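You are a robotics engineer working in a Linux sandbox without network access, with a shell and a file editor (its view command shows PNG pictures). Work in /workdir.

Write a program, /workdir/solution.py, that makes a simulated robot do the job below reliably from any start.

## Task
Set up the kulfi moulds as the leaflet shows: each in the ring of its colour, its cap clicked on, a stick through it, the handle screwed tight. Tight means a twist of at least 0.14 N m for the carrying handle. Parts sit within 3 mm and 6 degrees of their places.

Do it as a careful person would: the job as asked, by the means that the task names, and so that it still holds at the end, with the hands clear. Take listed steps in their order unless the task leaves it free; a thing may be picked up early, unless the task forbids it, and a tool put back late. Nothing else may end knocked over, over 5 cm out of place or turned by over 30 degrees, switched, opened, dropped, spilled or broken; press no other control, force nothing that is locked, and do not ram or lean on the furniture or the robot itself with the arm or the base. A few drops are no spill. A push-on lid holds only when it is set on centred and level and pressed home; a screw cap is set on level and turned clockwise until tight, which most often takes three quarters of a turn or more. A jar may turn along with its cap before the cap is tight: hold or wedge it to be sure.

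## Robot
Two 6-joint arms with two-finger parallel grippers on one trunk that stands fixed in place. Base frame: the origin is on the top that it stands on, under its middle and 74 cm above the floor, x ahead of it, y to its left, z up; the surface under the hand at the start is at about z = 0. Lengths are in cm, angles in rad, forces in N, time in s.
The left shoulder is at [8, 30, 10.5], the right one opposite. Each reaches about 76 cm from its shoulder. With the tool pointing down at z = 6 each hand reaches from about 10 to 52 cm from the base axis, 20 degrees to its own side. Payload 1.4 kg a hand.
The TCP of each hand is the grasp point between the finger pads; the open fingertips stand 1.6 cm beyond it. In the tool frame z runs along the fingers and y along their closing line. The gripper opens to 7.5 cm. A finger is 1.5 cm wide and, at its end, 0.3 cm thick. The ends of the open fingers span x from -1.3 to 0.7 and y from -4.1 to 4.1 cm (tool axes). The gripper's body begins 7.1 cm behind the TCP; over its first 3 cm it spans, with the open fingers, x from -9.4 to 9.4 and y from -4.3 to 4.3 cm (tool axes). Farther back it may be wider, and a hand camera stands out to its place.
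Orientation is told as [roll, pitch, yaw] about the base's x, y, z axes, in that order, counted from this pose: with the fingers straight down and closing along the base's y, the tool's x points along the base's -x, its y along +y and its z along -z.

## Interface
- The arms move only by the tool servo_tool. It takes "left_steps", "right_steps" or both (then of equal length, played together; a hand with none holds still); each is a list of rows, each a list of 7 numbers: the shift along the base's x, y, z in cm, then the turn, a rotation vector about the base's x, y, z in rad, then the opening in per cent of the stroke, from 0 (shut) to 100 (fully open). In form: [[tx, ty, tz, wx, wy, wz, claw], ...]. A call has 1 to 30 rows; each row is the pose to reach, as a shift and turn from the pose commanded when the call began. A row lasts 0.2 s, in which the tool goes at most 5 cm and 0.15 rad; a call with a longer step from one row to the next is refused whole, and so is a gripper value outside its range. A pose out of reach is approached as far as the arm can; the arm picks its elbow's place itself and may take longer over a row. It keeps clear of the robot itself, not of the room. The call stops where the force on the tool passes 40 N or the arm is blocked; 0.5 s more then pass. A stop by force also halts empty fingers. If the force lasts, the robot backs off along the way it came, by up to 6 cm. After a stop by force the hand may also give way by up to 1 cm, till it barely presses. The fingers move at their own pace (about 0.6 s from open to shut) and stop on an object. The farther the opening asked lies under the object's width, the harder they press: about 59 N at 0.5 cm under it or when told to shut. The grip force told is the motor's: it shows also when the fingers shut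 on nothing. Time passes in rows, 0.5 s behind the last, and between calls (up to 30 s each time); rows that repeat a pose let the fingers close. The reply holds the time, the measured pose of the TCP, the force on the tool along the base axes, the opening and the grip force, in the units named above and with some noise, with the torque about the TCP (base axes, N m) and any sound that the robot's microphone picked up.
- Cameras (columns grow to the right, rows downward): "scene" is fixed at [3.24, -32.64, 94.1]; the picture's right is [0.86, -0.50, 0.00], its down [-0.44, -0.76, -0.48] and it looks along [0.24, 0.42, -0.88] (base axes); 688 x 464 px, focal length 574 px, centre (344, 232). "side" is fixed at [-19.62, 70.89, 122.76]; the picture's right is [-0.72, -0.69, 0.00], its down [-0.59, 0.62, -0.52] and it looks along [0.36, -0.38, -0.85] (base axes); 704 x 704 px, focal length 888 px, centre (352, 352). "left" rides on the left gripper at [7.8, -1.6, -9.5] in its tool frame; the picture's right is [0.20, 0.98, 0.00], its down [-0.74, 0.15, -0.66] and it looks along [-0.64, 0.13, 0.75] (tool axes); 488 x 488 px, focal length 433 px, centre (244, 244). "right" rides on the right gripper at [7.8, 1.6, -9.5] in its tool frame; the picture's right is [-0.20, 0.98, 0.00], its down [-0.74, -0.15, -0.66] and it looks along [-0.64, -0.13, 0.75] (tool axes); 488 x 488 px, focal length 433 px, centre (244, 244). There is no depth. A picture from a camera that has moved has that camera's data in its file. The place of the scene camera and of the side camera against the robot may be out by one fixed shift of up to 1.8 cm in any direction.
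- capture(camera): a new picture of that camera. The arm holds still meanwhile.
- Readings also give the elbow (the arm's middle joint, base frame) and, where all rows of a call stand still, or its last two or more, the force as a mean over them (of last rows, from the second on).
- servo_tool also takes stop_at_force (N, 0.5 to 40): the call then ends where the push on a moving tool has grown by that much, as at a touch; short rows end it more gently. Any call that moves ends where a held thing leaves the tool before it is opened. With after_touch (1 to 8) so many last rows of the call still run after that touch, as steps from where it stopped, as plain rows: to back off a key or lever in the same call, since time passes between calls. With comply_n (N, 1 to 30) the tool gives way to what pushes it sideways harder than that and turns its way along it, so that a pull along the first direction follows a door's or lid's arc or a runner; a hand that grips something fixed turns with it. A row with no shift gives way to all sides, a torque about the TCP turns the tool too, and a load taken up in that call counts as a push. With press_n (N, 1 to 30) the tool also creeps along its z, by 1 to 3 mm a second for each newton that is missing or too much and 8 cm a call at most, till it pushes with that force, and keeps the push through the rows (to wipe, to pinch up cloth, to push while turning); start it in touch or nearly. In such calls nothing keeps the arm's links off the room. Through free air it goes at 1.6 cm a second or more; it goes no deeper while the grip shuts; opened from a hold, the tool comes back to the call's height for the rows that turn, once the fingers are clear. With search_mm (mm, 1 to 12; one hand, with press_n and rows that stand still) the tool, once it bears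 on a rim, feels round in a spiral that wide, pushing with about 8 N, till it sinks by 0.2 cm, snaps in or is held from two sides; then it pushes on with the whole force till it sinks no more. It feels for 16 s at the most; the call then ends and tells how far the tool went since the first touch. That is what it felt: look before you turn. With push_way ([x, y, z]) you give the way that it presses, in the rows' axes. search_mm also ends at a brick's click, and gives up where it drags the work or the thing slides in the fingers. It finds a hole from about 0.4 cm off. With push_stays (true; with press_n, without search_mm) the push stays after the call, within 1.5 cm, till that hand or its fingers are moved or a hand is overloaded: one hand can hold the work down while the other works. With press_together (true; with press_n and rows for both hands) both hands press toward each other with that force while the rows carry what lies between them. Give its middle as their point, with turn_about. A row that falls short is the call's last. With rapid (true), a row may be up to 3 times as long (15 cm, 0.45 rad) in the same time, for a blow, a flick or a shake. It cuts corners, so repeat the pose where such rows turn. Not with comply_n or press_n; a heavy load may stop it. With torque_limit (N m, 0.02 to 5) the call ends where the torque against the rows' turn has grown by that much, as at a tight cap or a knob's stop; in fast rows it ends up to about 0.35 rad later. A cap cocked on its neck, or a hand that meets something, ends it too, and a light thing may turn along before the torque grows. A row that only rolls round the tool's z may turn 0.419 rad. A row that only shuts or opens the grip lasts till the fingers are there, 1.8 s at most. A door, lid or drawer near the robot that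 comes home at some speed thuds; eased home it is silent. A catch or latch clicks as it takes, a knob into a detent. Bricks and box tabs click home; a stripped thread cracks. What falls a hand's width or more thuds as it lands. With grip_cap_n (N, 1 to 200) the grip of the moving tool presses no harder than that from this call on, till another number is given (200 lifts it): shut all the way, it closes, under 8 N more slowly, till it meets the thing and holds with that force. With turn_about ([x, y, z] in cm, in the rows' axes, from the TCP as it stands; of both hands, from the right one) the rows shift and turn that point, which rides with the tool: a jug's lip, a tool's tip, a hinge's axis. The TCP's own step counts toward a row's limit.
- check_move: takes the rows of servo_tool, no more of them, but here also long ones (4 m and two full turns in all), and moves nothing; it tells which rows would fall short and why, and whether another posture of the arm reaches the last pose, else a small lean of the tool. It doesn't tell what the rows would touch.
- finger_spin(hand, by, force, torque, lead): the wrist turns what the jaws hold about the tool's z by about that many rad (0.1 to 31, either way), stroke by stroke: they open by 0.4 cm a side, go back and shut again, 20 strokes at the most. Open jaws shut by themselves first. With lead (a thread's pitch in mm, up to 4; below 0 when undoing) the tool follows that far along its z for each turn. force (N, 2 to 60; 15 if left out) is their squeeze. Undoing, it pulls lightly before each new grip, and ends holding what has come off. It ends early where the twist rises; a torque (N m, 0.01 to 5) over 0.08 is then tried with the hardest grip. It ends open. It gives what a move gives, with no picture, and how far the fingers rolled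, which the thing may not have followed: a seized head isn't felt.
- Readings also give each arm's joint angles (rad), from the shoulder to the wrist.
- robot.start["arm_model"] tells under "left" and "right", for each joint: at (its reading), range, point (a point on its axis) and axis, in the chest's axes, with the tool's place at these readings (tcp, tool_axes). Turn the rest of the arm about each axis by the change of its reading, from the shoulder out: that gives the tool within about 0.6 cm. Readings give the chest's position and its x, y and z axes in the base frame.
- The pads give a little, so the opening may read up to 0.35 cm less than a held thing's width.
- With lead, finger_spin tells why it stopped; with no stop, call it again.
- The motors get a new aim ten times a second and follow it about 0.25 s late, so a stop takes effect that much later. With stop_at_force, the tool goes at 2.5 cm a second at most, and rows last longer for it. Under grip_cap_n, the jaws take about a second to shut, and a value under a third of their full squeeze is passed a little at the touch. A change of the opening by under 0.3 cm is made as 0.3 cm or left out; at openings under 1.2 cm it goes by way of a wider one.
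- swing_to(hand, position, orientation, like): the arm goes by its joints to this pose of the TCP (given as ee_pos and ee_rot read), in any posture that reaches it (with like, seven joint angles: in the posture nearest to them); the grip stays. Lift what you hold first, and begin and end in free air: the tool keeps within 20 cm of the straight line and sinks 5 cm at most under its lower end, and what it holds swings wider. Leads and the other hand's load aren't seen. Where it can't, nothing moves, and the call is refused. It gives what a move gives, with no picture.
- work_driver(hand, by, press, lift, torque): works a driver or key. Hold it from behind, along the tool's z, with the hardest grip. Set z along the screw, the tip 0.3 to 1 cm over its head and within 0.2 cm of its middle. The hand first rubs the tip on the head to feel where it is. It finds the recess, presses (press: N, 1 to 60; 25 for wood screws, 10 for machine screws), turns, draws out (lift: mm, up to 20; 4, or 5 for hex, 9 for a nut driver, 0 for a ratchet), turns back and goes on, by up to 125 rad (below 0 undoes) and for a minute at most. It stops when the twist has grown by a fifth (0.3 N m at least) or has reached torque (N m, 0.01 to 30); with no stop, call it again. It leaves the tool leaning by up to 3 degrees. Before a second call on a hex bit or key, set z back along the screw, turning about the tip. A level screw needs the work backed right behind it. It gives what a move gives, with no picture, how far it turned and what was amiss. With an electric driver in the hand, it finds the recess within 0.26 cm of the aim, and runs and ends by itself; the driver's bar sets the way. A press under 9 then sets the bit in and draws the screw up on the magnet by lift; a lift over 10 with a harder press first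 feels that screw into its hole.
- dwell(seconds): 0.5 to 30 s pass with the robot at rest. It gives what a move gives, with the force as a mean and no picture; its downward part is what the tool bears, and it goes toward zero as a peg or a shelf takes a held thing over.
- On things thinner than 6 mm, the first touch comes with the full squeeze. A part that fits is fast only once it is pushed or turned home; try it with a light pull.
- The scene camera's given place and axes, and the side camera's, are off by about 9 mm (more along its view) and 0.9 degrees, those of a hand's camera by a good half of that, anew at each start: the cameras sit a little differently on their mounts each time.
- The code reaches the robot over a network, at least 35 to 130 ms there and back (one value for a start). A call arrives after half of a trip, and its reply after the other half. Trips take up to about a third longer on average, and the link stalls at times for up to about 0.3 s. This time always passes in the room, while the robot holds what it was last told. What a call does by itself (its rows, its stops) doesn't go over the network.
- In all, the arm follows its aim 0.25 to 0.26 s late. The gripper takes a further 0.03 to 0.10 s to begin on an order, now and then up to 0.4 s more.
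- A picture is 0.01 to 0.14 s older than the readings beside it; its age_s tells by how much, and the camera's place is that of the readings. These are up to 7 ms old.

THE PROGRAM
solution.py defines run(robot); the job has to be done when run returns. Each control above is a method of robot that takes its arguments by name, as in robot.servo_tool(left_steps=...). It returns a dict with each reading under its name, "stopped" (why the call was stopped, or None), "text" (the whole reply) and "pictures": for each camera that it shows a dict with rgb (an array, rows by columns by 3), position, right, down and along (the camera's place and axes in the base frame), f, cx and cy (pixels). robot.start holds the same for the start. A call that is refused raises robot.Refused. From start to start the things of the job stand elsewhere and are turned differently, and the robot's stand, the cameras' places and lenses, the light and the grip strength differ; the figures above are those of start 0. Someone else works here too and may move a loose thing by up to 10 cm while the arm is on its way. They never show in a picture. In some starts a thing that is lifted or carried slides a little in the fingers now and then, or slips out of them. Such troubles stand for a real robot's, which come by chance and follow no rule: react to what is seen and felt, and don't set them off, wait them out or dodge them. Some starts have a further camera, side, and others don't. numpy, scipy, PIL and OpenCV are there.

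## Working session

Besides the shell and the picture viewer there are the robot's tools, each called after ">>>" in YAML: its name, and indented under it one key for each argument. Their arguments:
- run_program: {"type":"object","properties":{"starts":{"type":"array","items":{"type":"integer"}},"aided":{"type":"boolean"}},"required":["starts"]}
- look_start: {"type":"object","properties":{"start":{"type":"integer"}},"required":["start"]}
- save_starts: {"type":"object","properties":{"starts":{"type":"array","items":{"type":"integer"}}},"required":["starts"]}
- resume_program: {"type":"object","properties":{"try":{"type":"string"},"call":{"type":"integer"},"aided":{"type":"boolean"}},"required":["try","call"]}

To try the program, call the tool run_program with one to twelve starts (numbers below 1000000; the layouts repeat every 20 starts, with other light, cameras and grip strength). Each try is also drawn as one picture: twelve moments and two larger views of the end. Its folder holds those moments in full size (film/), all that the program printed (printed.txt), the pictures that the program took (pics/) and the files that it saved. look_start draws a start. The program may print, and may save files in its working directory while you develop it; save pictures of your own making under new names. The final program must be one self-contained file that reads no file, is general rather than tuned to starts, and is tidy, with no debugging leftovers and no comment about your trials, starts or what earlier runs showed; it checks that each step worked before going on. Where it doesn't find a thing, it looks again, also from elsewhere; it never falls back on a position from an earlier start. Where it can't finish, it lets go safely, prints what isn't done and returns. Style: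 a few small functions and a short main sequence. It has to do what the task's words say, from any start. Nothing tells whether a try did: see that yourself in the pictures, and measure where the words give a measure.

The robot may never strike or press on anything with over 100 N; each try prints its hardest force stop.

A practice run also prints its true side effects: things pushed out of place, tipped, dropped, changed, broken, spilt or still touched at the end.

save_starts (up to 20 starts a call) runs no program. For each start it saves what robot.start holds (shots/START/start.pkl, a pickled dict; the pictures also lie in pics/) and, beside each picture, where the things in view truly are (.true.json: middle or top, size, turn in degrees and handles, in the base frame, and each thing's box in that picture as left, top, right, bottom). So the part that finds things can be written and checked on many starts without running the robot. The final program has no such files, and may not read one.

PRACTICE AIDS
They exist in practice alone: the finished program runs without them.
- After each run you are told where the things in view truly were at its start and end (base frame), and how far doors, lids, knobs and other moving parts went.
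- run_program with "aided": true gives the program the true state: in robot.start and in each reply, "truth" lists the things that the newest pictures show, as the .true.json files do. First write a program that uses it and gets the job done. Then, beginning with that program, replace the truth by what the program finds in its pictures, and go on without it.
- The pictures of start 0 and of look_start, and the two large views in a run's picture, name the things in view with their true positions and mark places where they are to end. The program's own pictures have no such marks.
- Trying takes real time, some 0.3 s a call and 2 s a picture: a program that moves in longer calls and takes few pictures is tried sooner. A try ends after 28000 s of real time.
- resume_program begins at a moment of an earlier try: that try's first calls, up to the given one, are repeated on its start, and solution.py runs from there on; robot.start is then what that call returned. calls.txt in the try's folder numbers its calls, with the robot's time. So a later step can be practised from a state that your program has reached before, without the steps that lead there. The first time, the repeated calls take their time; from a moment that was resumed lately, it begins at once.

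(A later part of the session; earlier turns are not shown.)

```bash
cd /workdir; cat src/10_geometry.py src/20_arm.py src/30_room.py
```

```text
"""Sets up the kulfi moulds: moulds into their rings, caps on, sticks in, handle screwed tight.

Lengths are in cm and angles in rad. A pose is a 4 x 4 matrix in the base frame.
"""
import copy
from contextlib import suppress
from functools import cached_property

import cv2
import numpy as np
from scipy.spatial.transform import Rotation

UP = np.array([0.0, 0.0, 1.0])
DEG = np.pi / 180


# ---------------------------------------------------------------- geometry

def unit(v):
    return v / np.maximum(np.linalg.norm(v, axis=-1, keepdims=True), 1e-12)


def grid(*axes):
    return np.stack(np.meshgrid(*axes, indexing="ij"), -1).reshape(-1, len(axes))


def shift(p):
    p = np.asarray(p, float)
    pose = np.tile(np.eye(4), p.shape[:-1] + (1, 1))
    pose[..., :3, 3] = p
    return pose


def turn(axis, angle):
    """Rotation about the x (0), y (1) or z (2) axis."""
    angle = np.asarray(angle, float)
    i, j = (axis + 1) % 3, (axis + 2) % 3
    pose = np.tile(np.eye(4), angle.shape + (1, 1))
    pose[..., i, i] = pose[..., j, j] = np.cos(angle)
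    pose[..., j, i], pose[..., i, j] = np.sin(angle), -np.sin(angle)
    return pose


def twist(x):
    """The pose that a shift and a rotation vector make."""
    pose = np.eye(4)
    pose[:3, :3], pose[:3, 3] = cv2.Rodrigues(np.array(x[3:6], float))[0], x[:3]
    return pose


def rotvec(pose):
    return Rotation.from_matrix(pose[..., :3, :3].reshape(-1, 3, 3)).as_rotvec().reshape(pose.shape[:-2] + (3,))


def pos(pose):
    return pose[..., :3, 3]


def apply(pose, points):
    return points @ np.swapaxes(pose[..., :3, :3], -1, -2) + pos(pose)[..., None, :]


def inv(pose):
    return np.linalg.inv(pose)


def nudged(pose, x):
    """The pose, shifted along and turned about the base's axes at its own origin."""
    return shift(pos(pose)) @ twist(x) @ shift(-pos(pose)) @ pose


def difference(a, b):
    """The shift and turn from pose b to pose a."""
    return np.concatenate([pos(a) - pos(b), rotvec(a @ inv(b))], -1)


def standing(p, axis=UP):
    """The pose at p whose z points along axis."""
    normal = np.cross(UP, axis)
    return twist([*p, *(unit(normal + [1e-9, 0, 0]) * np.arctan2(np.linalg.norm(normal), axis[2]))])


def level(pose):
    """The pose on the table top that has the same place and heading."""
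    return shift(pos(pose) * [1, 1, 0]) @ turn(2, np.arctan2(pose[1, 0], pose[0, 0]))


def hand_pose(heading, tilt):
    """Tool axes with the camera behind the fingers, which point down and by tilt along the heading."""
    return turn(2, heading) @ turn(1, np.pi - np.asarray(tilt))


def between(a, b, shares):
    """Poses on the straight line from a to b."""
    w = rotvec(b @ inv(a))
    poses = np.array([twist([0, 0, 0, *(w * s)]) @ a for s in shares])
    poses[:, :3, 3] = pos(a) + np.outer(shares, pos(b) - pos(a))
    return poses


# ---------------------------------------------------------------- kinematics

BASES = {"left": shift([6, 30, 10.5]), "right": shift([6, -30, 10.5])}
LOWER = np.array([-2.58, -1.53, 0.45, -1.535, -1.535, -2.059])
UPPER = np.array([2.58, 2.059, 3.054, 1.535, 1.535, 2.059])
UPPER_ARM, FOREARM, WRIST, HAND = 26.4, np.array([24.5, 0, 6.0]), 7.4, np.array([4.4, 0, 16.63])


def links(base, q):
    """Frames of the shoulder, elbow, wrist pitch joint, wrist centre and tool."""
    shoulder = base @ turn(2, q[..., 0]) @ shift([2, 0, 0]) @ turn(1, q[..., 1])
    elbow = shoulder @ shift(UPPER_ARM * UP) @ turn(1, q[..., 2] - np.pi / 2)
    pitch = elbow @ shift(FOREARM) @ turn(1, q[..., 3])
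    wrist = pitch @ shift([WRIST, 0, 0])
    tool = wrist @ turn(2, q[..., 4]) @ turn(1, np.pi / 2) @ turn(2, q[..., 5]) @ shift(HAND)
    return shoulder, elbow, pitch, wrist, tool


def forward(base, q):
    return links(base, q)[-1]


def inverse(base, pose):
    """Joint angles for tool poses; they lie outside the limits where a pose is out of reach."""
    pose = inv(base) @ pose
    x, z, w = pose[..., :3, 0], pose[..., :3, 2], pos(pose @ shift(-HAND))
    azimuth = np.arctan2(w[..., 1], w[..., 0])
    out = turn(2, azimuth)[..., :3, 0]
    pitch = np.arctan2(-z[..., 2], (z * out).sum(-1))
    yaw = np.arcsin(np.clip((z * np.cross(UP, out)).sum(-1), -1, 1))
    r = np.hypot(w[..., 0], w[..., 1]) - 2 - WRIST * np.cos(pitch)
    h = w[..., 2] + WRIST * np.sin(pitch)
    d = np.hypot(r, h)
    lean = np.arctan2(r, h) - np.arccos(np.clip((UPPER_ARM**2 + d**2 - FOREARM @ FOREARM) / (2 * UPPER_ARM * d), -1, 1))
    fore = np.arctan2(UPPER_ARM * np.cos(lean) - h, r - UPPER_ARM * np.sin(lean)) + np.arctan2(FOREARM[2], FOREARM[0])
    back = -np.sin(pitch)[..., None] * out - np.cos(pitch)[..., None] * UP
    roll = np.arctan2((np.cross(back, x) * z).sum(-1), (back * x).sum(-1))
    beyond = (d - UPPER_ARM - np.linalg.norm(FOREARM)).clip(0)
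    return np.stack([azimuth, lean, fore - lean + np.pi / 2 - beyond, pitch - fore, yaw, roll], -1)


def droop(q):
    """How far gravity takes the joints beyond their readings, through the play of their gears."""
    fore = q[..., 1] + q[..., 2] - np.pi / 2
    pitch = fore + q[..., 3]
    wrist = np.cos(pitch) * (1.02 + 0.67 * np.cos(q[..., 4]))
    shoulder = 7.36 * np.sin(q[..., 1]) + 4.73 * np.cos(fore - 0.28) + wrist
    side = -0.67 * np.sin(pitch) * np.sin(q[..., 4])
    return np.stack([0 * side, 0.4 * np.tanh(shoulder / 0.4), 0 * side, 0.25 * np.tanh(wrist / 0.15), 0.27 * np.tanh(side / 0.06), 0 * side], -1) * DEG


def joint_room(q):
    return np.minimum(q - LOWER, UPPER - q).min(-1)


# ---------------------------------------------------------------- arms

FRICTION = np.array([4, 12, 12, 12, 10, 8]) * 1e-3     # how far each joint stops short of its command
STIFFNESS = np.array([80, 80, 80, 10, 10, 10]) * 100   # N cm / rad
WRIST_LEAD = np.array([0, 0, 0, 0.55, 0.55, 0.55])     # rows by which the slower joints are led
SHOULDER, FULL_OPENING = np.eye(6)[1], 7.5


def eased(n):
    shares = np.arange(1, n + 1) / n
    return shares - np.sin(2 * np.pi * shares) / 9


class Failed(Exception):
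    """A step did not work."""


class Arm:
    """One arm. Joint angles are as the motors read them; poses are true ones, by the calibrated base and joint offsets."""

    def __init__(self, robot, side):
        self.robot, self.side = robot, side
        self.nominal = self.base = BASES[side]
        self.offset = np.zeros(6)
        self.opening, self.snapped = FULL_OPENING, False
        self.note(robot.start)
        self.aim = self.q

    def note(self, reply):
        side = self.side
        pose = shift(reply[side + "_ee_pos"])
        pose[:3, :3] = Rotation.from_euler("xyz", reply[side + "_ee_rot"]).as_matrix()
        self.q = inverse(self.nominal, pose @ turn(1, np.pi))
        self.width = reply[side + "_grip_width"]
        self.force = np.array(reply[side + "_force"])
        self.snapped |= "snap" in reply.get("text", "")
        self.reply = reply

    def links(self, q):
        return links(self.base, q + self.offset + droop(q))

    def forward(self, q):
        return self.links(q)[-1]

    def inverse(self, pose):
        q = inverse(self.base, pose) - self.offset
        return q - droop(q - droop(q))

    @property
    def pose(self):
        return self.forward(self.q)

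    def jacobian(self, point):
        """Shift of a point that rides with the tool, and turn of the tool, for each joint."""
        return difference(self.forward(self.q + 1e-5 * np.eye(6)) @ shift(point), self.pose @ shift(point)).T / 1e-5

    def send(self, commands, **options):
        """Plays commanded joint angles as rows, in as many calls as it takes. Tells whether a torque limit ended them."""
        poses, commands = [forward(self.nominal, self.aim)], np.clip(commands, LOWER - [0, 0, 0.1, 0, 0, 0], UPPER)
        for pose in forward(self.nominal, commands):
            n = int(max(np.linalg.norm(pos(pose) - pos(poses[-1])) / 4.9, np.linalg.norm(rotvec(pose @ inv(poses[-1]))) / 0.147)) + 1
            poses.extend(between(poses[-1], pose, np.arange(1, n + 1) / n))
        for first in range(0, len(poses) - 1, 30):
            part = np.array(poses[first + 1:first + 31])
            rows = np.c_[difference(part, poses[first]), np.full(len(part), 100 * self.opening / FULL_OPENING)].tolist()
            try:
                self.note(self.robot.servo_tool(**{self.side + "_steps": rows}, **options))
            except self.robot.Refused as refusal:
                raise Failed(f"a move was refused: {refusal}")
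            stop = self.reply["stopped"]
            self.aim = self.q if stop else inverse(self.nominal, part[-1])
            if stop and "torque grew" in stop:
                return True
            if stop or np.linalg.norm(pos(forward(self.nominal, self.q) - part[-1])) > 2.5 and "reach" in self.reply["text"]:
                raise Failed(f"the {self.side} arm was stopped: {stop or 'out of reach'}")
        self.aim = commands[-1]
        return False

    def follow(self, path, rest=1, **options):
        """Moves through joint angles, one set a row, making up for friction and for the slow wrist."""
        path = np.vstack([self.q, np.clip(path, LOWER, UPPER), np.clip(path[-1], LOWER, UPPER)])
        held, slack, commands = self.q, np.clip(self.aim - self.q, -2.5 * FRICTION, 2.5 * FRICTION), []
        for before, now, after in zip(path, path[1:], path[2:]):
            way, moves = np.sign(now - held), abs(now - held) > 1e-3
            slack = np.where(moves, way * np.maximum(way * slack, FRICTION), slack)
            held = np.where(moves, now, held)
            commands.append(held + slack + WRIST_LEAD * (after - before) / 2 * (len(path) > 3))
        commands += [held + slack] * rest
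        return self.send(commands, **options)

    def swing(self, stops):
        """Moves through free air from one set of joint angles to the next."""
        path = []
        for a, b in zip([self.q] + stops, stops):
            poses = self.forward(a + np.outer(np.linspace(0, 1, 9), b - a))
            steps = difference(poses[1:], poses[:-1])
            rows = np.maximum(np.linalg.norm(steps[:, :3], axis=1) / 2.9, np.linalg.norm(steps[:, 3:], axis=1) / 0.085).sum()
            path.extend(a + np.outer(eased(int(max(rows, abs(b - a).max() / 0.12)) + 1), b - a))
        self.follow(np.array(path))
        short = stops[-1] - self.q
        self.aim = self.aim - np.where(abs(short) > 0.03, 1, 0.2) * short

    def line(self, goal, step=3.0, rest=1):
        """Moves the tool straight to goal, easing in and out; a joint at its limit stays there."""
        way = difference(goal, self.pose)
        n = int(max(np.linalg.norm(way[:3]) / step, np.linalg.norm(way[3:]) / 0.09)) + 1
        path = self.inverse(between(self.pose, goal, eased(n)))
        if joint_room(path).min() < -0.25:
            raise Failed("a straight move leaves the arm's reach")
        self.follow(path, rest)

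    def arc(self, goal, point, height):
        """The pose from which the shoulder alone lowers a point that rides with the tool by height, ending at goal."""
        return self.forward(self.inverse(goal).clip(LOWER - 0.2) + SHOULDER * height / self.jacobian(point)[2, 1])

    def dip(self, goal, point):
        """Brings a point to the height at which goal has it. The shoulder does it alone, so that no other joint's friction throws it aside."""
        rise = pos((goal - self.pose) @ shift(point))[2]
        if abs(rise) > 0.12:
            self.follow(self.q + np.outer(eased(int(abs(rise) / 0.25) + 1), SHOULDER * rise / self.jacobian(point)[2, 1]))

    def trim(self, goal, point, within):
        """Brings a point the last millimetres sideways to where goal has it, with the wrist alone."""
        weights = np.array([1, 1, 0.1, 2, 2, 2])
        for _ in range(4):
            miss = difference(goal @ shift(point), self.pose @ shift(point))
            if np.hypot(*miss[:2]) < within:
                return
            change = np.linalg.lstsq(weights[:, None] * self.jacobian(point)[:, 3:], weights * miss, rcond=None)[0]
            self.follow(np.array([self.q + np.r_[0, 0, 0, change]]))

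    def settle(self, goal, point=(0, 0, 0), within=0.08, height=0.25):
        """Brings a point that rides with the tool to where goal has it."""
        for _ in range(4):
            miss = difference(goal @ shift(point), self.pose @ shift(point))
            if np.hypot(*miss[:2]) > 0.6 or abs(miss[2]) > 0.8 or np.linalg.norm(miss[3:]) > 2.5 * DEG:
                self.line(goal, 0.6, rest=0)
            elif abs(miss[2]) > height:
                self.dip(goal, point)
        self.trim(goal, point, within)

    def press(self, force, point=(0, 0, 0), rows=4):
        """Bears down through a point that rides with the tool, by leading the soft joints."""
        bend = self.jacobian(point)[2] * -force / STIFFNESS
        self.send(self.aim + np.outer(np.arange(1, rows + 1) / rows, bend))

    def relax(self):
        """Stops pressing on whatever the tool bears on."""
        self.send([self.q + np.clip(self.aim - self.q, -FRICTION, FRICTION) / 2])

    def grip(self, opening, force=None):
        self.opening = opening
        self.send([self.aim], **({"grip_cap_n": force} if force else {}))


# ---------------------------------------------------------------- keeping clear

# Balls (x, y, z, radius) that cover the robot. A finger's y counts outward from its pad.
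FINGER_BALLS = np.array([
    [0.35, 0.15, 1.3, 0.35], [-0.45, 0.15, 1.2, 0.4], [0.2, 0.3, 0.1, 0.45], [-1.2, 0.3, 0.1, 0.5],
    [0.1, 0.45, -1.4, 0.6], [-2.4, 0.45, -1.3, 0.6], [-0.2, 1.0, -3.1, 1.0], [-1.9, 1.0, -3.1, 1.0], [-3.7, 1.0, -3.3, 1.0],
    [-0.8, 2.0, -5.7, 1.8], [-3.3, 2.0, -5.7, 1.8], [-5.8, 2.0, -6.2, 1.7], [-8.2, 2.0, -6.4, 1.6]])
BODY_BALLS = np.array([
    [-1.3, 2.3, -8.6, 2.2], [-1.3, -2.3, -8.6, 2.2], [-7.5, 2.3, -8.6, 2.2], [-7.5, -2.3, -8.6, 2.2], [-1, 0, -9, 1.9], [-4.4, 0, -9.3, 2.2],
    [-4.4, 0, -11.5, 3.3], [-4.4, 0, -15.5, 3.3], [1.5, 0.8, -12, 1.3], [5, 1.3, -11.3, 1.3], [8.4, 1.7, -10.3, 2.1]])
LINK_BALLS = [np.array([[0, 0, 0, 4.2], [0, 0, 5, 4.0], [0, 0, 10, 3.5], [0, 0, 15, 3.5], [0, 0, 20.5, 4.2]]),
              np.array([[0, 0, 0, 5.5], [6, 0, 5, 4.5], [12, 0, 6, 3.5], [18, 0, 6, 3.5]]),
              np.array([[0, 0, 0, 4.5]]), np.array([[0, 0, 3, 3.5], [0, 0, 6.5, 3.3]])]
NO_BALLS = np.zeros((0, 4))


def carried(pose, balls):
    points = apply(pose, balls[:, :3])
    return np.concatenate([points, np.broadcast_to(balls[:, 3:], points.shape[:-1] + (1,))], -1).astype(np.float32)


def hand_balls(side, opening):
    finger = FINGER_BALLS + [0, opening / 2, 0, 0]
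    return np.vstack([finger, finger * [1, -1, 1, 1], BODY_BALLS * [1, -1 if side == "left" else 1, 1, 1]])


def corner_gap(a, b):
    return np.where((a > 0) & (b > 0), np.sqrt(a * a + b * b), np.maximum(a, b))


class Solid:
    """A box about its pose, grown sideways by a radius: a cylinder if it has no width. In planning, it counts as no nearer than least."""

    def __init__(self, pose, half, radius=0.0, least=-99.0):
        self.pose, self.half, self.radius, self.least = pose, np.float32(half), radius, least
        self.back = inv(pose).astype(np.float32)

    def gap(self, points):
        x, y, z = abs(self.back[:3, :3] @ points.reshape(-1, 3).T + self.back[:3, 3:]) - self.half[:, None]
        return corner_gap(corner_gap(x, y) - self.radius, z).reshape(points.shape[:-1])

    @property
    def corners(self):
        box = np.unique(grid(*np.outer(self.half, [-1, 1])), axis=0)
        return apply(self.pose, (box[:, None] + pos(turn(2, np.arange(12) * 30 * DEG) @ shift([self.radius, 0, 0]))).reshape(-1, 3))


def rod(a, b, radius):
    a, b = np.asarray(a, float), np.asarray(b, float)
    return Solid(standing((a + b) / 2, unit(b - a)), (0, 0, np.linalg.norm(b - a) / 2), radius)


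POLE = [rod((0, 0, 0), (0, 0, 5), 6), rod((0, 0, 5), (0, 0, 12), 4.5), rod((0, 0, 8), (-12, 0, 45), 4.5)]


def arm_solids(arm, q):
    """An arm at joint angles q, from its base plate out to its fingers."""
    shoulder, elbow, _, wrist, tool = arm.links(q)
    return [Solid(arm.base @ shift([0, 0, -10.5]), (3.6, 10.3, 0.3)), rod(pos(arm.base) - 10.5 * UP, pos(arm.base) - UP, 4),
            rod(pos(shoulder @ shift(-4 * UP)), pos(elbow), 4.5), Solid(elbow @ shift([0, 0, 2]), (5.5, 5, 7.5)), Solid(elbow @ shift([15, 0, 6]), (14, 4, 4.5)),
            Solid(wrist @ shift([-2, 0, 3]), (7, 4, 7)), Solid(tool @ shift([-4.3, 0, -12]), (5.5, 5, 5.5)),
            rod(*apply(tool, np.array([[0, 0, -11.5], [10, 0, -10]])), 3.5), Solid(tool @ shift([-4.3, 0, -2.5]), (5.5, 6.5, 4.2))]


class Room:
    """Solids that one arm has to keep clear of."""

    def __init__(self, arm, solids):
        self.arm, self.solids, self.foot = arm, solids, arm_solids(arm, arm.q)[1]

    def gaps(self, q, opening, load=NO_BALLS):
        return np.maximum(self.true_gaps(q, opening, load), [-99] + [solid.least for solid in self.solids])

    def true_gaps(self, q, opening, load):
        """At joint angles q, how far the arm with its load (balls in the tool frame) is from itself and from each solid."""
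        frames = self.arm.links(q)
        hand = carried(frames[-1], np.vstack([hand_balls(self.arm.side, opening), load]))
        arm = np.concatenate([carried(frame, balls) for frame, balls in zip(frames, LINK_BALLS)], -2)
        apart = np.linalg.norm(hand[..., None, :3] - arm[..., None, :8, :3], axis=-1) - hand[..., None, 3] - arm[..., None, :8, 3]
        own = np.minimum(apart.min(-1) - 0.5, self.foot.gap(hand[..., :3]) - hand[..., 3]).min(-1)
        balls = np.concatenate([hand, arm[..., 3:, :]], -2)
        points, radii = np.ascontiguousarray(balls[..., :3]), balls[..., 3]
        return np.stack([own] + [(solid.gap(points) - radii).min(-1) for solid in self.solids], -1)

    def route(self, goal, load, stops, margin=2.5):
        """The shortest clear way through joint space: straight, or by one or two of the stops."""
        def length(a, b):
            return np.linalg.norm((a - b) * [1.6, 1.2, 1.2, 1, 0.8, 0.7], axis=-1)

        def clear(a, b):
            q = a[..., None, :] + np.linspace(0, 1, 24)[1:-1, None] * (b - a)[..., None, :]
            away = np.linalg.norm(pos(arm.forward(q))[..., None, :] - pos(ends), axis=-1)
            needed = np.minimum(margin, (end_gaps + 0.2 * away[..., None]).min(-2))
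            return (self.true_gaps(q, opening, load) > needed).all((-1, -2))

        arm, start, opening = self.arm, self.arm.q, max(self.arm.width, self.arm.opening)
        ends, end_gaps = arm.forward(np.array([start, goal])), self.true_gaps(np.array([start, goal]), opening, load)
        end_gaps = np.minimum(0.75 * end_gaps, end_gaps) - 0.15
        if clear(start, goal):
            return [goal]
        raised = [shift([*(back * unit(pos(arm.base) - pos(end))[:2]), up]) @ end @ turn(1, -tilt * DEG)
                  for end in ends for up in (3, 7, 12, 17) for tilt in (-20, 0, 15, 30) for back in (0, 7)]
        stops = np.vstack([arm.inverse(np.array(raised)), stops[np.argsort(length(stops, start) + length(stops, goal))[:60]]])
        stops = stops[joint_room(stops) > 0.04]
        stops = stops[(self.true_gaps(stops, opening, load) > np.minimum(0.6 * margin, end_gaps.min(0) + 1)).all(-1)]
        first, last = stops[clear(start, stops)], stops[clear(stops, goal)]
        total = length(start, first)[:, None] + length(first[:, None], last) + length(last, goal) + 0.3 * (first[:, None] != last).any(-1)
        i, j = np.unravel_index(np.argsort(total, axis=None)[:400], total.shape)
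        for n in range(0, len(i), 20):
            a, b = first[i[n:n + 20]], last[j[n:n + 20]]
            for k in np.flatnonzero(clear(a, b)):
                return [a[k], goal] if (a[k] == b[k]).all() else [a[k], b[k], goal]
        raise Failed("no clear way for the arm")
```

```bash
cd /workdir; cat src/50_things.py src/60_scene.py
```

```text
# ---------------------------------------------------------------- shapes

MOULD = Turned([(1.19, 0, 2.19, 7.67), (2.19, 7.67, 2.19, 8.8)], [(1.19, 0), (2.19, 8.8), (2.045, 8.8)])
CAP = Turned([(2.52, 0, 2.52, 1.01), (0.84, 1, 0.84, 1.89)], [(2.52, 0), (2.52, 1.01), (0.84, 1.03), (0.84, 1.89), (0.55, 1.89)])
STICK = Turned([(0.3, 0, 0.3, 13.5)], [(0.3, 0), (0.3, 13.5)])
STICK_IN_HOLDER = Turned([(0.3, 3.5, 0.3, 13.5)], [(0.38, 3.5), (0.3, 13.5)])
HANDLE = Turned([(0.98, 0, 0.98, 1.27), (0.98, 1.27, 0.41, 1.84), (0.41, 1.84, 0.41, 9.8), (0.5, 9.8, 1.57, 10.1), (1.57, 10.1, 1.57, 11.8), (1.57, 11.8, 1.12, 12.1)],
                [(0.98, 0), (0.98, 1.27), (1.57, 10.1), (1.57, 11.8, -1, 0), (1.12, 12.1)])
KNOB = Turned([(1.57, 10.1, 1.57, 12.1)], [(1.57, 12.1)])
RING = Turned([], [(2.74, 5, -1, 0.12), (2.74, 4.9, 0.12, 1), (1.96, 5, 0.4, 1), (1.82, 4.6, -1, 0.1)])
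RING_EDGE = Turned([], [(2.74, 5)])
PLATE = Turned([], [(10, 4.85, -1, 0.2)])
RING_PLACES = pos(turn(2, np.arange(6) * 60 * DEG) @ shift([7, 0, 0]))
HOLDER_PLACES = grid([-2, 2], [-5, 0, 5], [0.9])
SHAFT = Turned([(0.3, 4, 0.3, 13.5)], [(0.3, 13.5)])
BOARD = Slab((14.5, 11), 0.9)
LEAFLET, LEAFLET_LEAN = Slab((9.5, 21), 0.2), 28 * DEG


def headings(step, most=180):
    return turn(2, np.arange(-most, most + (most < 180), step) * DEG)


def leaning(tilt, height, step=360):
    """Poses of a thing that leans by tilt toward each heading, with its foot at that height."""
    return list(shift(height * UP) @ headings(step) @ turn(1, tilt * DEG))


# ---------------------------------------------------------------- finding things

class Overhead:
    """What some views show of a part of the table, as maps at chosen heights."""

    CELL = 0.5

    def __init__(self, views, low, high):
        axes = [np.arange(a, b, self.CELL) for a, b in zip(low[:2], high[:2])]
        self.views, self.places = views, grid(*axes, [0]).reshape(len(axes[0]), -1, 3)
        self.maps = {}

    def map(self, shade, z):
        """The weighted votes for a shade, and the weights."""
        if (shade, z) not in self.maps:
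            shades, points = list(SHADES) if shade in SHADES else [shade], self.places.reshape(-1, 3) + z * UP
            votes = np.zeros((len(points), len(shades) + 1), np.float32)
            for view in self.views:
                uv = view.pixels(points)
                seen = np.flatnonzero(sample(view.free, uv))
                weights = (view.f / 13 / np.linalg.norm(points[seen] - pos(view.pose), axis=-1)).clip(0, 1.3)**2
                votes[seen] += np.transpose([view.tint(name, uv[seen]) * weights for name in shades] + [weights])
            self.maps.update({(name, z): votes[:, [k, -1]].reshape(len(self.places), -1, 2).copy() for k, name in enumerate(shades)})
        return self.maps[shade, z]

    def share(self, shade, cuts):
        """For each place, the share of the shade under masks, given as (height, mask), that are centred on it."""
        votes = sum(cv2.filter2D(self.map(shade, z), -1, mask.astype(np.float32), borderType=cv2.BORDER_CONSTANT) for z, mask in cuts)
        return votes[..., 0] / (votes[..., 1] + 0.08 * sum(mask.sum() for _, mask in cuts) + 1e-6)

    def window(self, radius):
        steps = np.arange(-round(radius / self.CELL), round(radius / self.CELL) + 1) * self.CELL
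        return grid(steps, steps, [0]).reshape(len(steps), -1, 3)

    def likely(self, shape, shade, rests, count=1, allowed=1):
        """The poses at which the shade best fills the shape and not its surroundings."""
        rests = np.array([shift(-apply(rest, shape.core).mean(0) * [1, 1, 0]) @ rest for rest in rests])
        scores, window = [], self.window(shape.size + 1.6)
        for rest in rests:
            heights = np.round(2 * apply(rest, shape.core)[:, 2]) / 2
            cuts = [(z, apply(inv(rest), window + z * UP)) for z in (heights if np.ptp(heights) > 2 else heights[len(heights) // 2:][:1])]
            inner = self.share(shade, [(z, shape.inside(points, 0.1)) for z, points in cuts])
            inner += 0.7 * self.share("black", [(z, KNOB.inside(points, 0.1)) for z, points in cuts]) - 0.4 if shape is HANDLE else 0
            scores.append(inner - 0.8 * self.share(shade, [(z, shape.inside(points, 1.6) & ~shape.inside(points, 0.5)) for z, points in cuts]))
        scores, poses, alike = np.array(scores) * allowed, [], rests[:, :3, 2] @ rests[:, :3, 2].T > 0.85
        while len(poses) < count and scores.max() > 0.15:
            k, i, j = np.unravel_index(scores.argmax(), scores.shape)
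            poses.append(shift(self.places[i, j]) @ rests[k])
            near = np.linalg.norm(self.places - self.places[i, j], axis=-1) < max(3, shape.size - 5)
            scores[:, near] *= 0.75 * ~alike[k, :, None]
        return poses

    def stand(self, tops):
        """The stand's likeliest pose and its score, from the circles (height, inner radius, outer radius) in which each ring's colour shows."""
        radii, turns, scores = np.linalg.norm(self.window(5), axis=-1), headings(3), 0
        for shade, place, circles in zip(COLOURS, RING_PLACES, tops):
            if shade != "white":
                match = self.share(shade, [(z, (radii >= inner) & (radii < outer)) for z, inner, outer in circles])
                match -= self.share(shade, [(z, abs(radii - outer - 1.3) < 0.6) for z, _, outer in circles])
                steps = np.round(apply(turns, place[None])[:, 0, :2] / self.CELL).astype(int) + 14
                scores += np.array([np.pad(match.clip(0), 14)[i:, j:][:match.shape[0], :match.shape[1]] for i, j in steps])
        k, i, j = np.unravel_index(scores.argmax(), scores.shape)
        return shift(self.places[i, j]) @ turns[k], scores.max()


def filling(view, shape, shade, pose):
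    """How much of the shape is in sight, and how much of that has the shade."""
    uv = view.pixels(apply(pose, shape.flesh))
    free = sample(view.free, uv)
    return free.mean(), ((view.tint(shade, uv) * free).sum() + 0.2) / (free.sum() + 0.5)


def refine(shape, shade, guess, views, slack, slip=1.5):
    """Fits a thing of one shade in the views that show it best. Its merit says how well it fits."""
    scales = [view.f / np.linalg.norm(pos(guess) - pos(view.pose)) for view in views]
    worth = [np.prod(filling(view, shape, shade, guess)) * scale for view, scale in zip(views, scales)]
    best = [k for k in np.argsort(worth)[::-1][:4] if worth[k] >= 0.3 * max(worth)]
    views, slip = [views[k] for k in best], slip if len(best) > 1 else 0.01
    reaches = np.round(max(scales[best[0]] / 13, 1) * np.array([12, 8, 5, 4]))
    rough = Fit(shape.silhouette, guess, [view.tinted(shade) for view in views], np.multiply(slack, [1, 1, 0.15, 0.2, 0.2, 1]), reaches, slip)
    fit = Fit(shape, guess, views, slack, (5, 4, 3, 2, 2), slip, rough.x)
    fit.merit = fit.support * np.mean([filling(view, shape, shade, fit.pose)[1] for view in views]) * fit.seen / (fit.seen + 20)
    if shape is HANDLE:
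        fit.merit *= (0.6 + np.mean([filling(view, KNOB, "black", fit.pose)[1] for view in views])) * fit.seen / (fit.seen + 60)
    return fit


def look_closely(shape, shade, guess, views, slack):
    """Fits a thing that lies within a centimetre of a guess in near views."""
    steps = grid(*[0.35 * np.arange(-int(room / 0.35), int(room / 0.35) + 1) for room in slack[:3]])
    starts = [np.r_[step, np.zeros(3 + 2 * len(views))] for step in steps[np.linalg.norm(steps / slack[:3], axis=1) < 1.01]]
    fits = [Fit(shape, guess, views, slack, (8, 6, 4, 3, 2, 2), start=start) for start in starts]
    fits += [refine(shape, shade, guess, views, slack)] if len(views) == 1 else []
    for fit in fits:
        fit.filled = np.mean([filling(view, shape, shade, fit.pose)[1] for view in views])
    return max(fits, key=lambda fit: fit.support * (1 + fit.filled) * fit.seen / (fit.seen + 20) * np.exp(-0.02 * np.sum((fit.x[:6] / slack)**2)))


# ---------------------------------------------------------------- the parts and the scene

def grip_poses(heights, tilts, depth=0.0, skews=(0,)):
    """Tool poses in a part's frame: the point of its axis at each height lies by depth beyond the TCP."""
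    return np.array([shift(height * UP) @ hand_pose(0, tilt * DEG) @ shift([0.2, 0, -depth]) @ turn(2, skew * DEG)
                     for height, tilt, skew in grid(heights, tilts, skews)])


def either_way(*tilts):
    return np.r_[tilts, np.negative(tilts)]


def axis_balls(*balls):
    return np.array([[0, 0, height, radius] for height, radius in balls], float)


class Part:
    """A loose part. Its pose has its foot for origin and its axis for z.

    shape, top: all of it, and what shows once it is home. rests: how it may lie about. balls: the room it takes in the hand.
    Heights of its foot: entry, where it meets its seat; seat, where the hand lets go; rest, where it ends.
    It is lined up by gap over its entry, to within play; a thin part takes both hands' cameras for that.
    It is best held by a hand that leans by best_tilt, and pressed home by one that leans by no more than most_tilt.
    """

    lift, opening, thin, most_tilt = 5.5, FULL_OPENING, False, 180

    def __init__(self, shade, ring=None):
        self.shade, self.ring = shade, ring
        self.pose, self.done, self.failed_tools = None, False, ()

    def __str__(self):
        return type(self).__name__.lower() if self.ring is None else f"{COLOURS[self.ring]} {type(self).__name__.lower()}"

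    @property
    def lying(self):
        return self.pose[2, 2] < 0.6

    @property
    def middle(self):
        return pos(self.pose @ shift(self.shape.length / 2 * UP))

    def grips(self, goal):
        """The grips that serve to take it to a goal on the table, or home if there is none."""
        if self.lying and goal is not None and goal[2, 2] < 0.6:
            return self.turning_grips
        return self.lying_grips if self.lying else self.standing_grips

    @property
    def shown(self):
        return self.top if self.done else self.shape

    def approach(self, tools):
        """From where the open hand comes in to these poses."""
        return 5 * unit(UP - tools[..., :3, 1] * tools[..., 2:3, 1])


class Mould(Part):
    shape, top = MOULD, Turned([(1.8, 4.7, 2.19, 7.67), (2.19, 7.67, 2.19, 8.8)], [(2.19, 8.8), (2.045, 8.8)])
    rests = leaning(0, 0.45) + leaning(83, 1.6, 18) + leaning(28, 0.8, 45)
    balls = axis_balls((1, 1.4), (3, 1.6), (5, 1.9), (7.3, 2.4))
    standing_grips = grip_poses([7.5], [5, 15, 25, 35, 45, -15, -30])
    lying_grips = grip_poses([7.2], either_way(48, 55, 62, 70, 83, 96, 110, 124), 0.2)
    turning_grips = grip_poses([7.2], either_way(70, 83, 96, 110), 0.2)
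    widths, force, best_tilt = (3.7, 4.7), 15, 22
    entry, seat, rest, gap, play = 5.0, 0.7, 0.7, 0.8, 0.3


class Cap(Part):
    shape = top = CAP
    rests = leaning(0, 0.45)
    balls = np.c_[circle(1.6, 0.6, 6)[0], np.full(6, 1.0)]
    standing_grips = lying_grips = turning_grips = grip_poses([0.62], [0, 7, 14, 20, 30, 40, 50, -12], 1.15)
    widths, force, best_tilt, most_tilt = (4.6, 5.3), 40, 10, 20
    entry, seat, rest, gap, play = 9.5, 8.7, 8.7, 1.6, 0.15


class Stick(Part):
    shape, top = STICK, Turned([(0.3, 9.7, 0.3, 13.5)], [(0.3, 13.5)])
    rests = leaning(90, 0.7, 6)
    balls = axis_balls(*[(height, 0.4) for height in np.arange(0.3, 13.5, 1.6)])
    standing_grips = np.concatenate([grip_poses([height], [tilt], 0.6) for height, tilt in [(6.9, 22), (6.4, 30), (5.7, 38), (5.3, 46), (5.2, 54)]])
    lying_grips = grip_poses([4.5], either_way(48, 55, 62, 76, 90), 1.3)
    turning_grips = grip_poses([6.7], either_way(76, 90), 1.3)
    widths, force, best_tilt, opening, lift, thin = (0.25, 0.9), 40, 25, 3.0, 4.5, True
    entry, seat, rest, gap, play = 10.6, 7.6, 1.1, 0.7, 0.12

    @property
    def shown(self):
        return super().shown if self.done or self.lying else STICK_IN_HOLDER

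    def approach(self, tools):
        return super().approach(tools) if self.lying else -4.5 * tools[..., :3, 2]


class Handle(Part):
    shape = top = HANDLE
    rests = leaning(87, 1.4, 8)
    balls = axis_balls((0.8, 1.2), (3, 0.5), (5, 0.5), (7, 0.5), (9, 0.6), (11, 1.8))
    standing_grips = lying_grips = grip_poses([10.95], [52, 58, 64, 70], 0.7)
    turning_grips = np.concatenate([grip_poses([height], either_way(76, 90, 104), depth, (-18, 0, 18)) for height, depth in [(5, 1.1), (7.5, 1.1), (10.95, 1)]])
    widths, force, best_tilt, opening, thin = (0.45, 3.4), 50, 58, 5.5, True
    entry, seat, rest, gap, play = 6.6, 5.9, 5.35, 0.7, 0.1


TABLE = Solid(shift([30, 0, -10.5]), (200, 200, 10))     # floors count half a centimetre low, so that fingertips may reach them


class Scene:
    """Where everything is, as far as it is known."""

    def __init__(self):
        self.moulds, self.caps = ([kind(shade, ring) for ring, shade in enumerate(COLOURS)] for kind in (Mould, Cap))
        self.sticks, self.handle = [Stick("wood") for _ in COLOURS], Handle("white")
        self.parts = self.moulds + self.caps + self.sticks + [self.handle]
        self.stand, self.boards, self.leaflet, self.holder, self.clutter, self.spots = None, [], [], [], [], None

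    def floor(self, points):
        return 0.9 * np.any([board.gap(points * [1, 1, 0]) < 0 for board in self.boards] + [points[..., 0] > np.inf], 0)

    def things(self, *but):
        """The solids that stand on the table."""
        stand = [] if self.stand is None else [Solid(self.stand @ shift(2.5 * UP), (0, 0, 2.5), 10), Solid(self.stand @ shift(5.8 * UP), (0, 0, 0.8), 1)]
        return self.leaflet + self.holder + stand + [solid for part in self.parts if part.pose is not None and part not in but for solid in part.shape.solids(part.pose)]

    def solids(self, *but):
        return [TABLE] + POLE + self.boards + self.clutter + self.things(*but)

    def stacks(self):
        """The solids that the rings will come to hold."""
        return [solid for ring in range(len(COLOURS)) for kind in (Mould, Cap, Stick) for solid in kind.top.solids(self.home(ring, kind.rest))]

    def stack(self, part):
        """The part, and the parts under it in its ring."""
        column = [] if part.ring is None or not (part.done or part.thin) else [self.moulds[part.ring], self.caps[part.ring]]
        return [part] + column[:self.parts.index(part) // len(COLOURS)]

    def move_stand(self, pose):
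        for part in self.parts:
            if part.done:
                part.pose = level(pose) @ inv(self.stand) @ part.pose
        self.stand = level(pose)

    def note_home(self, part):
        part.done, part.pose = True, self.seat(part) @ shift(part.rest * UP)

    def under(self, part):
        return {Cap: self.moulds, Stick: self.caps}[type(part)][part.ring] if isinstance(part, (Cap, Stick)) else None

    def seat(self, part):
        """The frame, at table height, on whose axis a part belongs."""
        under = self.under(part)
        return under.pose @ shift(-under.rest * UP) if under else self.home(part.ring, 0)

    def home(self, ring, height):
        return shift(pos(self.stand @ shift(height * UP + (0 if ring is None else RING_PLACES[ring]))))

    @property
    def tops(self):
        """The heights and radii at which each ring's colour shows from above."""
        return [[(5, 0, 2.8), (10, 0, 2.5) if cap.done else (9.5, 0, 2.2)] if mould.done else [(5, 1.8, 2.8)] for mould, cap in zip(self.moulds, self.caps)]

    def fit_stand(self, view, guess, slack=(1.5, 1.5, 2.5, 0.07, 0.07, 0.1)):
        """The stand, with the parts that it has got, in one view, from a guess that is right to about half a centimetre."""
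        seated = [part for part in self.moulds + self.caps + self.sticks if part.done]
        tips = [pos(inv(self.stand) @ part.pose @ shift(part.shape.length * UP)) for part in seated]
        places = [*RING_PLACES, (0, 0, 0)] + [(x, y, part.rest) for part, (x, y, _) in zip(seated, tips)]
        scale = view.f / np.linalg.norm(pos(guess) - pos(view.pose))
        rough = Fit(Group([RING_EDGE] * 6 + [PLATE] + [part.top.silhouette for part in seated], places), guess,
                    [view.tinted("pink", "blue", "orange", "yellow", "green")], slack, np.round(scale * np.array([0.7, 0.6, 0.45]) + 1))
        shape = Group([RING] * 6 + [PLATE] + [part.top for part in seated], places)
        return max((Fit(shape, guess, [view], slack, (5, 4, 3, 3, 2, 2, 2), start=start) for start in (rough.x, None)), key=lambda fit: fit.support)

    def unhidden(self, views, point, *but):
        """The views without the things that stand in front of a point."""
        solids = [solid for solid in self.things(*but) if solid.corners[:, 2].max() > point[2] - 1.5]
        for view in views:
            eye = pos(view.pose)
            sight = np.linspace(eye, point, 30)
            yield view.without([solid.corners for solid in solids
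                                if np.linalg.norm((pos(solid.pose) - eye)[:2]) < np.linalg.norm((point - eye)[:2]) + 1 and solid.gap(sight).min() < 7])

    def resting(self, shape, guess):
        """The poses near a guess in which a shape may rest on the table or the boards."""
        if guess[2, 2] > 0.6:
            foot, rim = pos(guess @ shift(0.6 * shape.length * UP)) * [1, 1, 0], circle(shape.cones[0, 0] + 0.3, 0, 12)[0]
            floors = self.floor(foot + rim)
            poses = [shift(foot + z * UP) for z in np.unique(floors)] + ([guess] if guess[2, 2] < 0.99 else [])
            return poses + [standing(foot + z * UP, unit(UP - rise * unit(floors @ rim))) for z, rise in ((0.6, 0.22), (0.9, 0.36)) if np.ptp(floors) and shape is CAP]
        ends, poses = apply(guess, np.outer([0.05, 0.93], shape.length * UP)) * [1, 1, 0], []
        for pair in (ends, ends[::-1])[:1 + (shape is HANDLE)]:
            foot, head = pair + np.outer(self.floor(pair) + [shape.cones[0, 0], shape.cones[:, 2].max()], UP)
            poses.append(standing(foot - 0.05 * shape.length * unit(head - foot), unit(head - foot)))
        return poses

    def lying_at(self, spot, shape):
        return [self.resting(shape, spot @ lying @ shift(-shape.length / 2 * UP))[0] for lying in leaning(90, 0, 45)]

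    def search(self, part, overhead, count=3):
        """The fit of a part that is best in the overhead's views, or None."""
        points = overhead.places + 1.5 * UP
        allowed = np.min([solid.gap(points) for solid in POLE + self.things(part)], 0) > 0.5
        fits = []
        for guess in overhead.likely(part.shape, part.shade, part.rests, count, allowed):
            views = sorted(overhead.views, key=lambda view: -np.prod(filling(view, part.shape, part.shade, guess)) * view.f / np.linalg.norm(pos(view.pose) - pos(guess)))
            views = list(self.unhidden(views[:6], apply(guess, part.shape.core)[1], part))
            for pose in self.resting(part.shape, guess):
                loose = 0.003 if pose[2, 2] > 0.999 else 0.04
                fits.append(refine(part.shape, part.shade, pose, views, (1.5, 1.5, 0.02, loose, loose, 0.2)))
        for fit in fits:
            fit.merit *= 0.6 if any(solid.gap(apply(fit.pose, part.shape.core)[1]) < -1 for solid in self.clutter) else 1
        return max(fits, key=lambda fit: fit.merit, default=None)

    def map_fixtures(self, overhead):
        """Finds the boards, the leaflet, the sticks in their holder, and whatever else takes up room."""
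        def fitted(shape, shade, guess):
            return Fit(shape, guess, [view.tinted(shade) for view in overhead.views], (1, 1, 0.005, 1e-4, 1e-4, 0.05), (10, 7, 5, 4)).pose

        self.boards = [Solid(fitted(BOARD, "wood", guess), (*BOARD.half, 0.4)) for guess in overhead.likely(BOARD, "wood", headings(4, 12), 2)]
        beyond = overhead.places[..., 0] > pos(self.stand)[0] + 12
        for guess in overhead.likely(LEAFLET, "white", headings(4, 16), 1, beyond):
            edge = fitted(LEAFLET, "table", guess) @ shift([-LEAFLET.half[0], 0, 0])
            self.leaflet = [Solid(edge @ turn(1, LEAFLET_LEAN) @ shift([1, 0, 15]), (1, LEAFLET.half[1], 16)), Solid(edge @ shift([11, 0, 1]), (10, LEAFLET.half[1], 1))]
        self.map_holder(overhead)
        self.map_clutter(overhead)

    def map_holder(self, overhead):
        """Finds the holder by the sticks that may still stand in it, and notes those that do."""
        places = {stick: place for stick, place in zip(self.sticks, HOLDER_PLACES) if not stick.done and (stick.pose is None or not stick.lying)}
        shafts, away = Group([SHAFT] * len(places), list(places.values())), np.linalg.norm(overhead.places - pos(self.stand), axis=-1)
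        allowed = (away > 12) * (np.linalg.norm(overhead.places - pos(self.holder[0].pose), axis=-1) < 12 if self.holder else self.floor(overhead.places) > 0)
        for guess in overhead.likely(shafts, "upright", headings(3, 15), 1, allowed):
            fit = Fit(shafts, guess, overhead.views, (0.5, 0.5, 0.005, 1e-4, 1e-4, 0.05), (4, 3, 3, 2), 1.5)
            poses = {stick: shift(pos(fit.pose @ shift(place))) for stick, place in places.items()}
            there = [stick for stick in poses if not self.holder or Fit(SHAFT, poses[stick], overhead.views, (0.1, 0.1, 0.01, 0.01, 0.01, 0.01), (3, 2, 2), 1).support > 0.55]
            if there:
                self.holder = [Solid(fit.pose @ shift(2.2 * UP), (4, 7.5, 2.2))]
            for stick in there:
                stick.pose = poses[stick]

    def map_clutter(self, overhead):
        table, wood = overhead.map("table", 0.5), overhead.map("wood", 0.5)
        seen, known = table[..., 1] > 0.1, np.min([solid.gap(overhead.places + 0.3 * UP) for solid in self.solids()[1:]], 0) < 1.5
        covered = cv2.morphologyEx((seen & ~known & (table[..., 0] < 0.3 * table[..., 1])).astype(np.uint8), cv2.MORPH_OPEN, np.ones((14, 14)))
        count, labels = cv2.connectedComponents(covered)
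        self.clutter = []
        for label in range(1, count):
            middle, size, angle = cv2.minAreaRect(overhead.places[labels == label][:, :2].astype(np.float32))
            pose, half = shift([*middle, 0]) @ turn(2, angle * DEG), np.divide(size, 2)
            self.clutter += [Solid(pose, (*half, 2.5)), Solid(pose, (*half + 1, 11), least=0.4)]
        bare = seen & (table[..., 0] + wood[..., 0] > 0.6 * table[..., 1])
        self.spots = overhead.places[::4, ::4][cv2.blur(bare.astype(np.float32), (14, 14))[::4, ::4] > 0.95]

    def free_spots(self, part):
        """Poses for a part to stand in, on level ground, and how much room each has."""
        floors = self.floor(self.spots[:, None] + circle(3.5, 0, 12)[0])
        spots = (self.spots + floors[:, :1] * UP)[np.ptp(floors, axis=1) == 0]
        return shift(spots), np.min([solid.gap(spots + 1.5 * UP) for solid in POLE + self.clutter + self.things(part)], 0)
```

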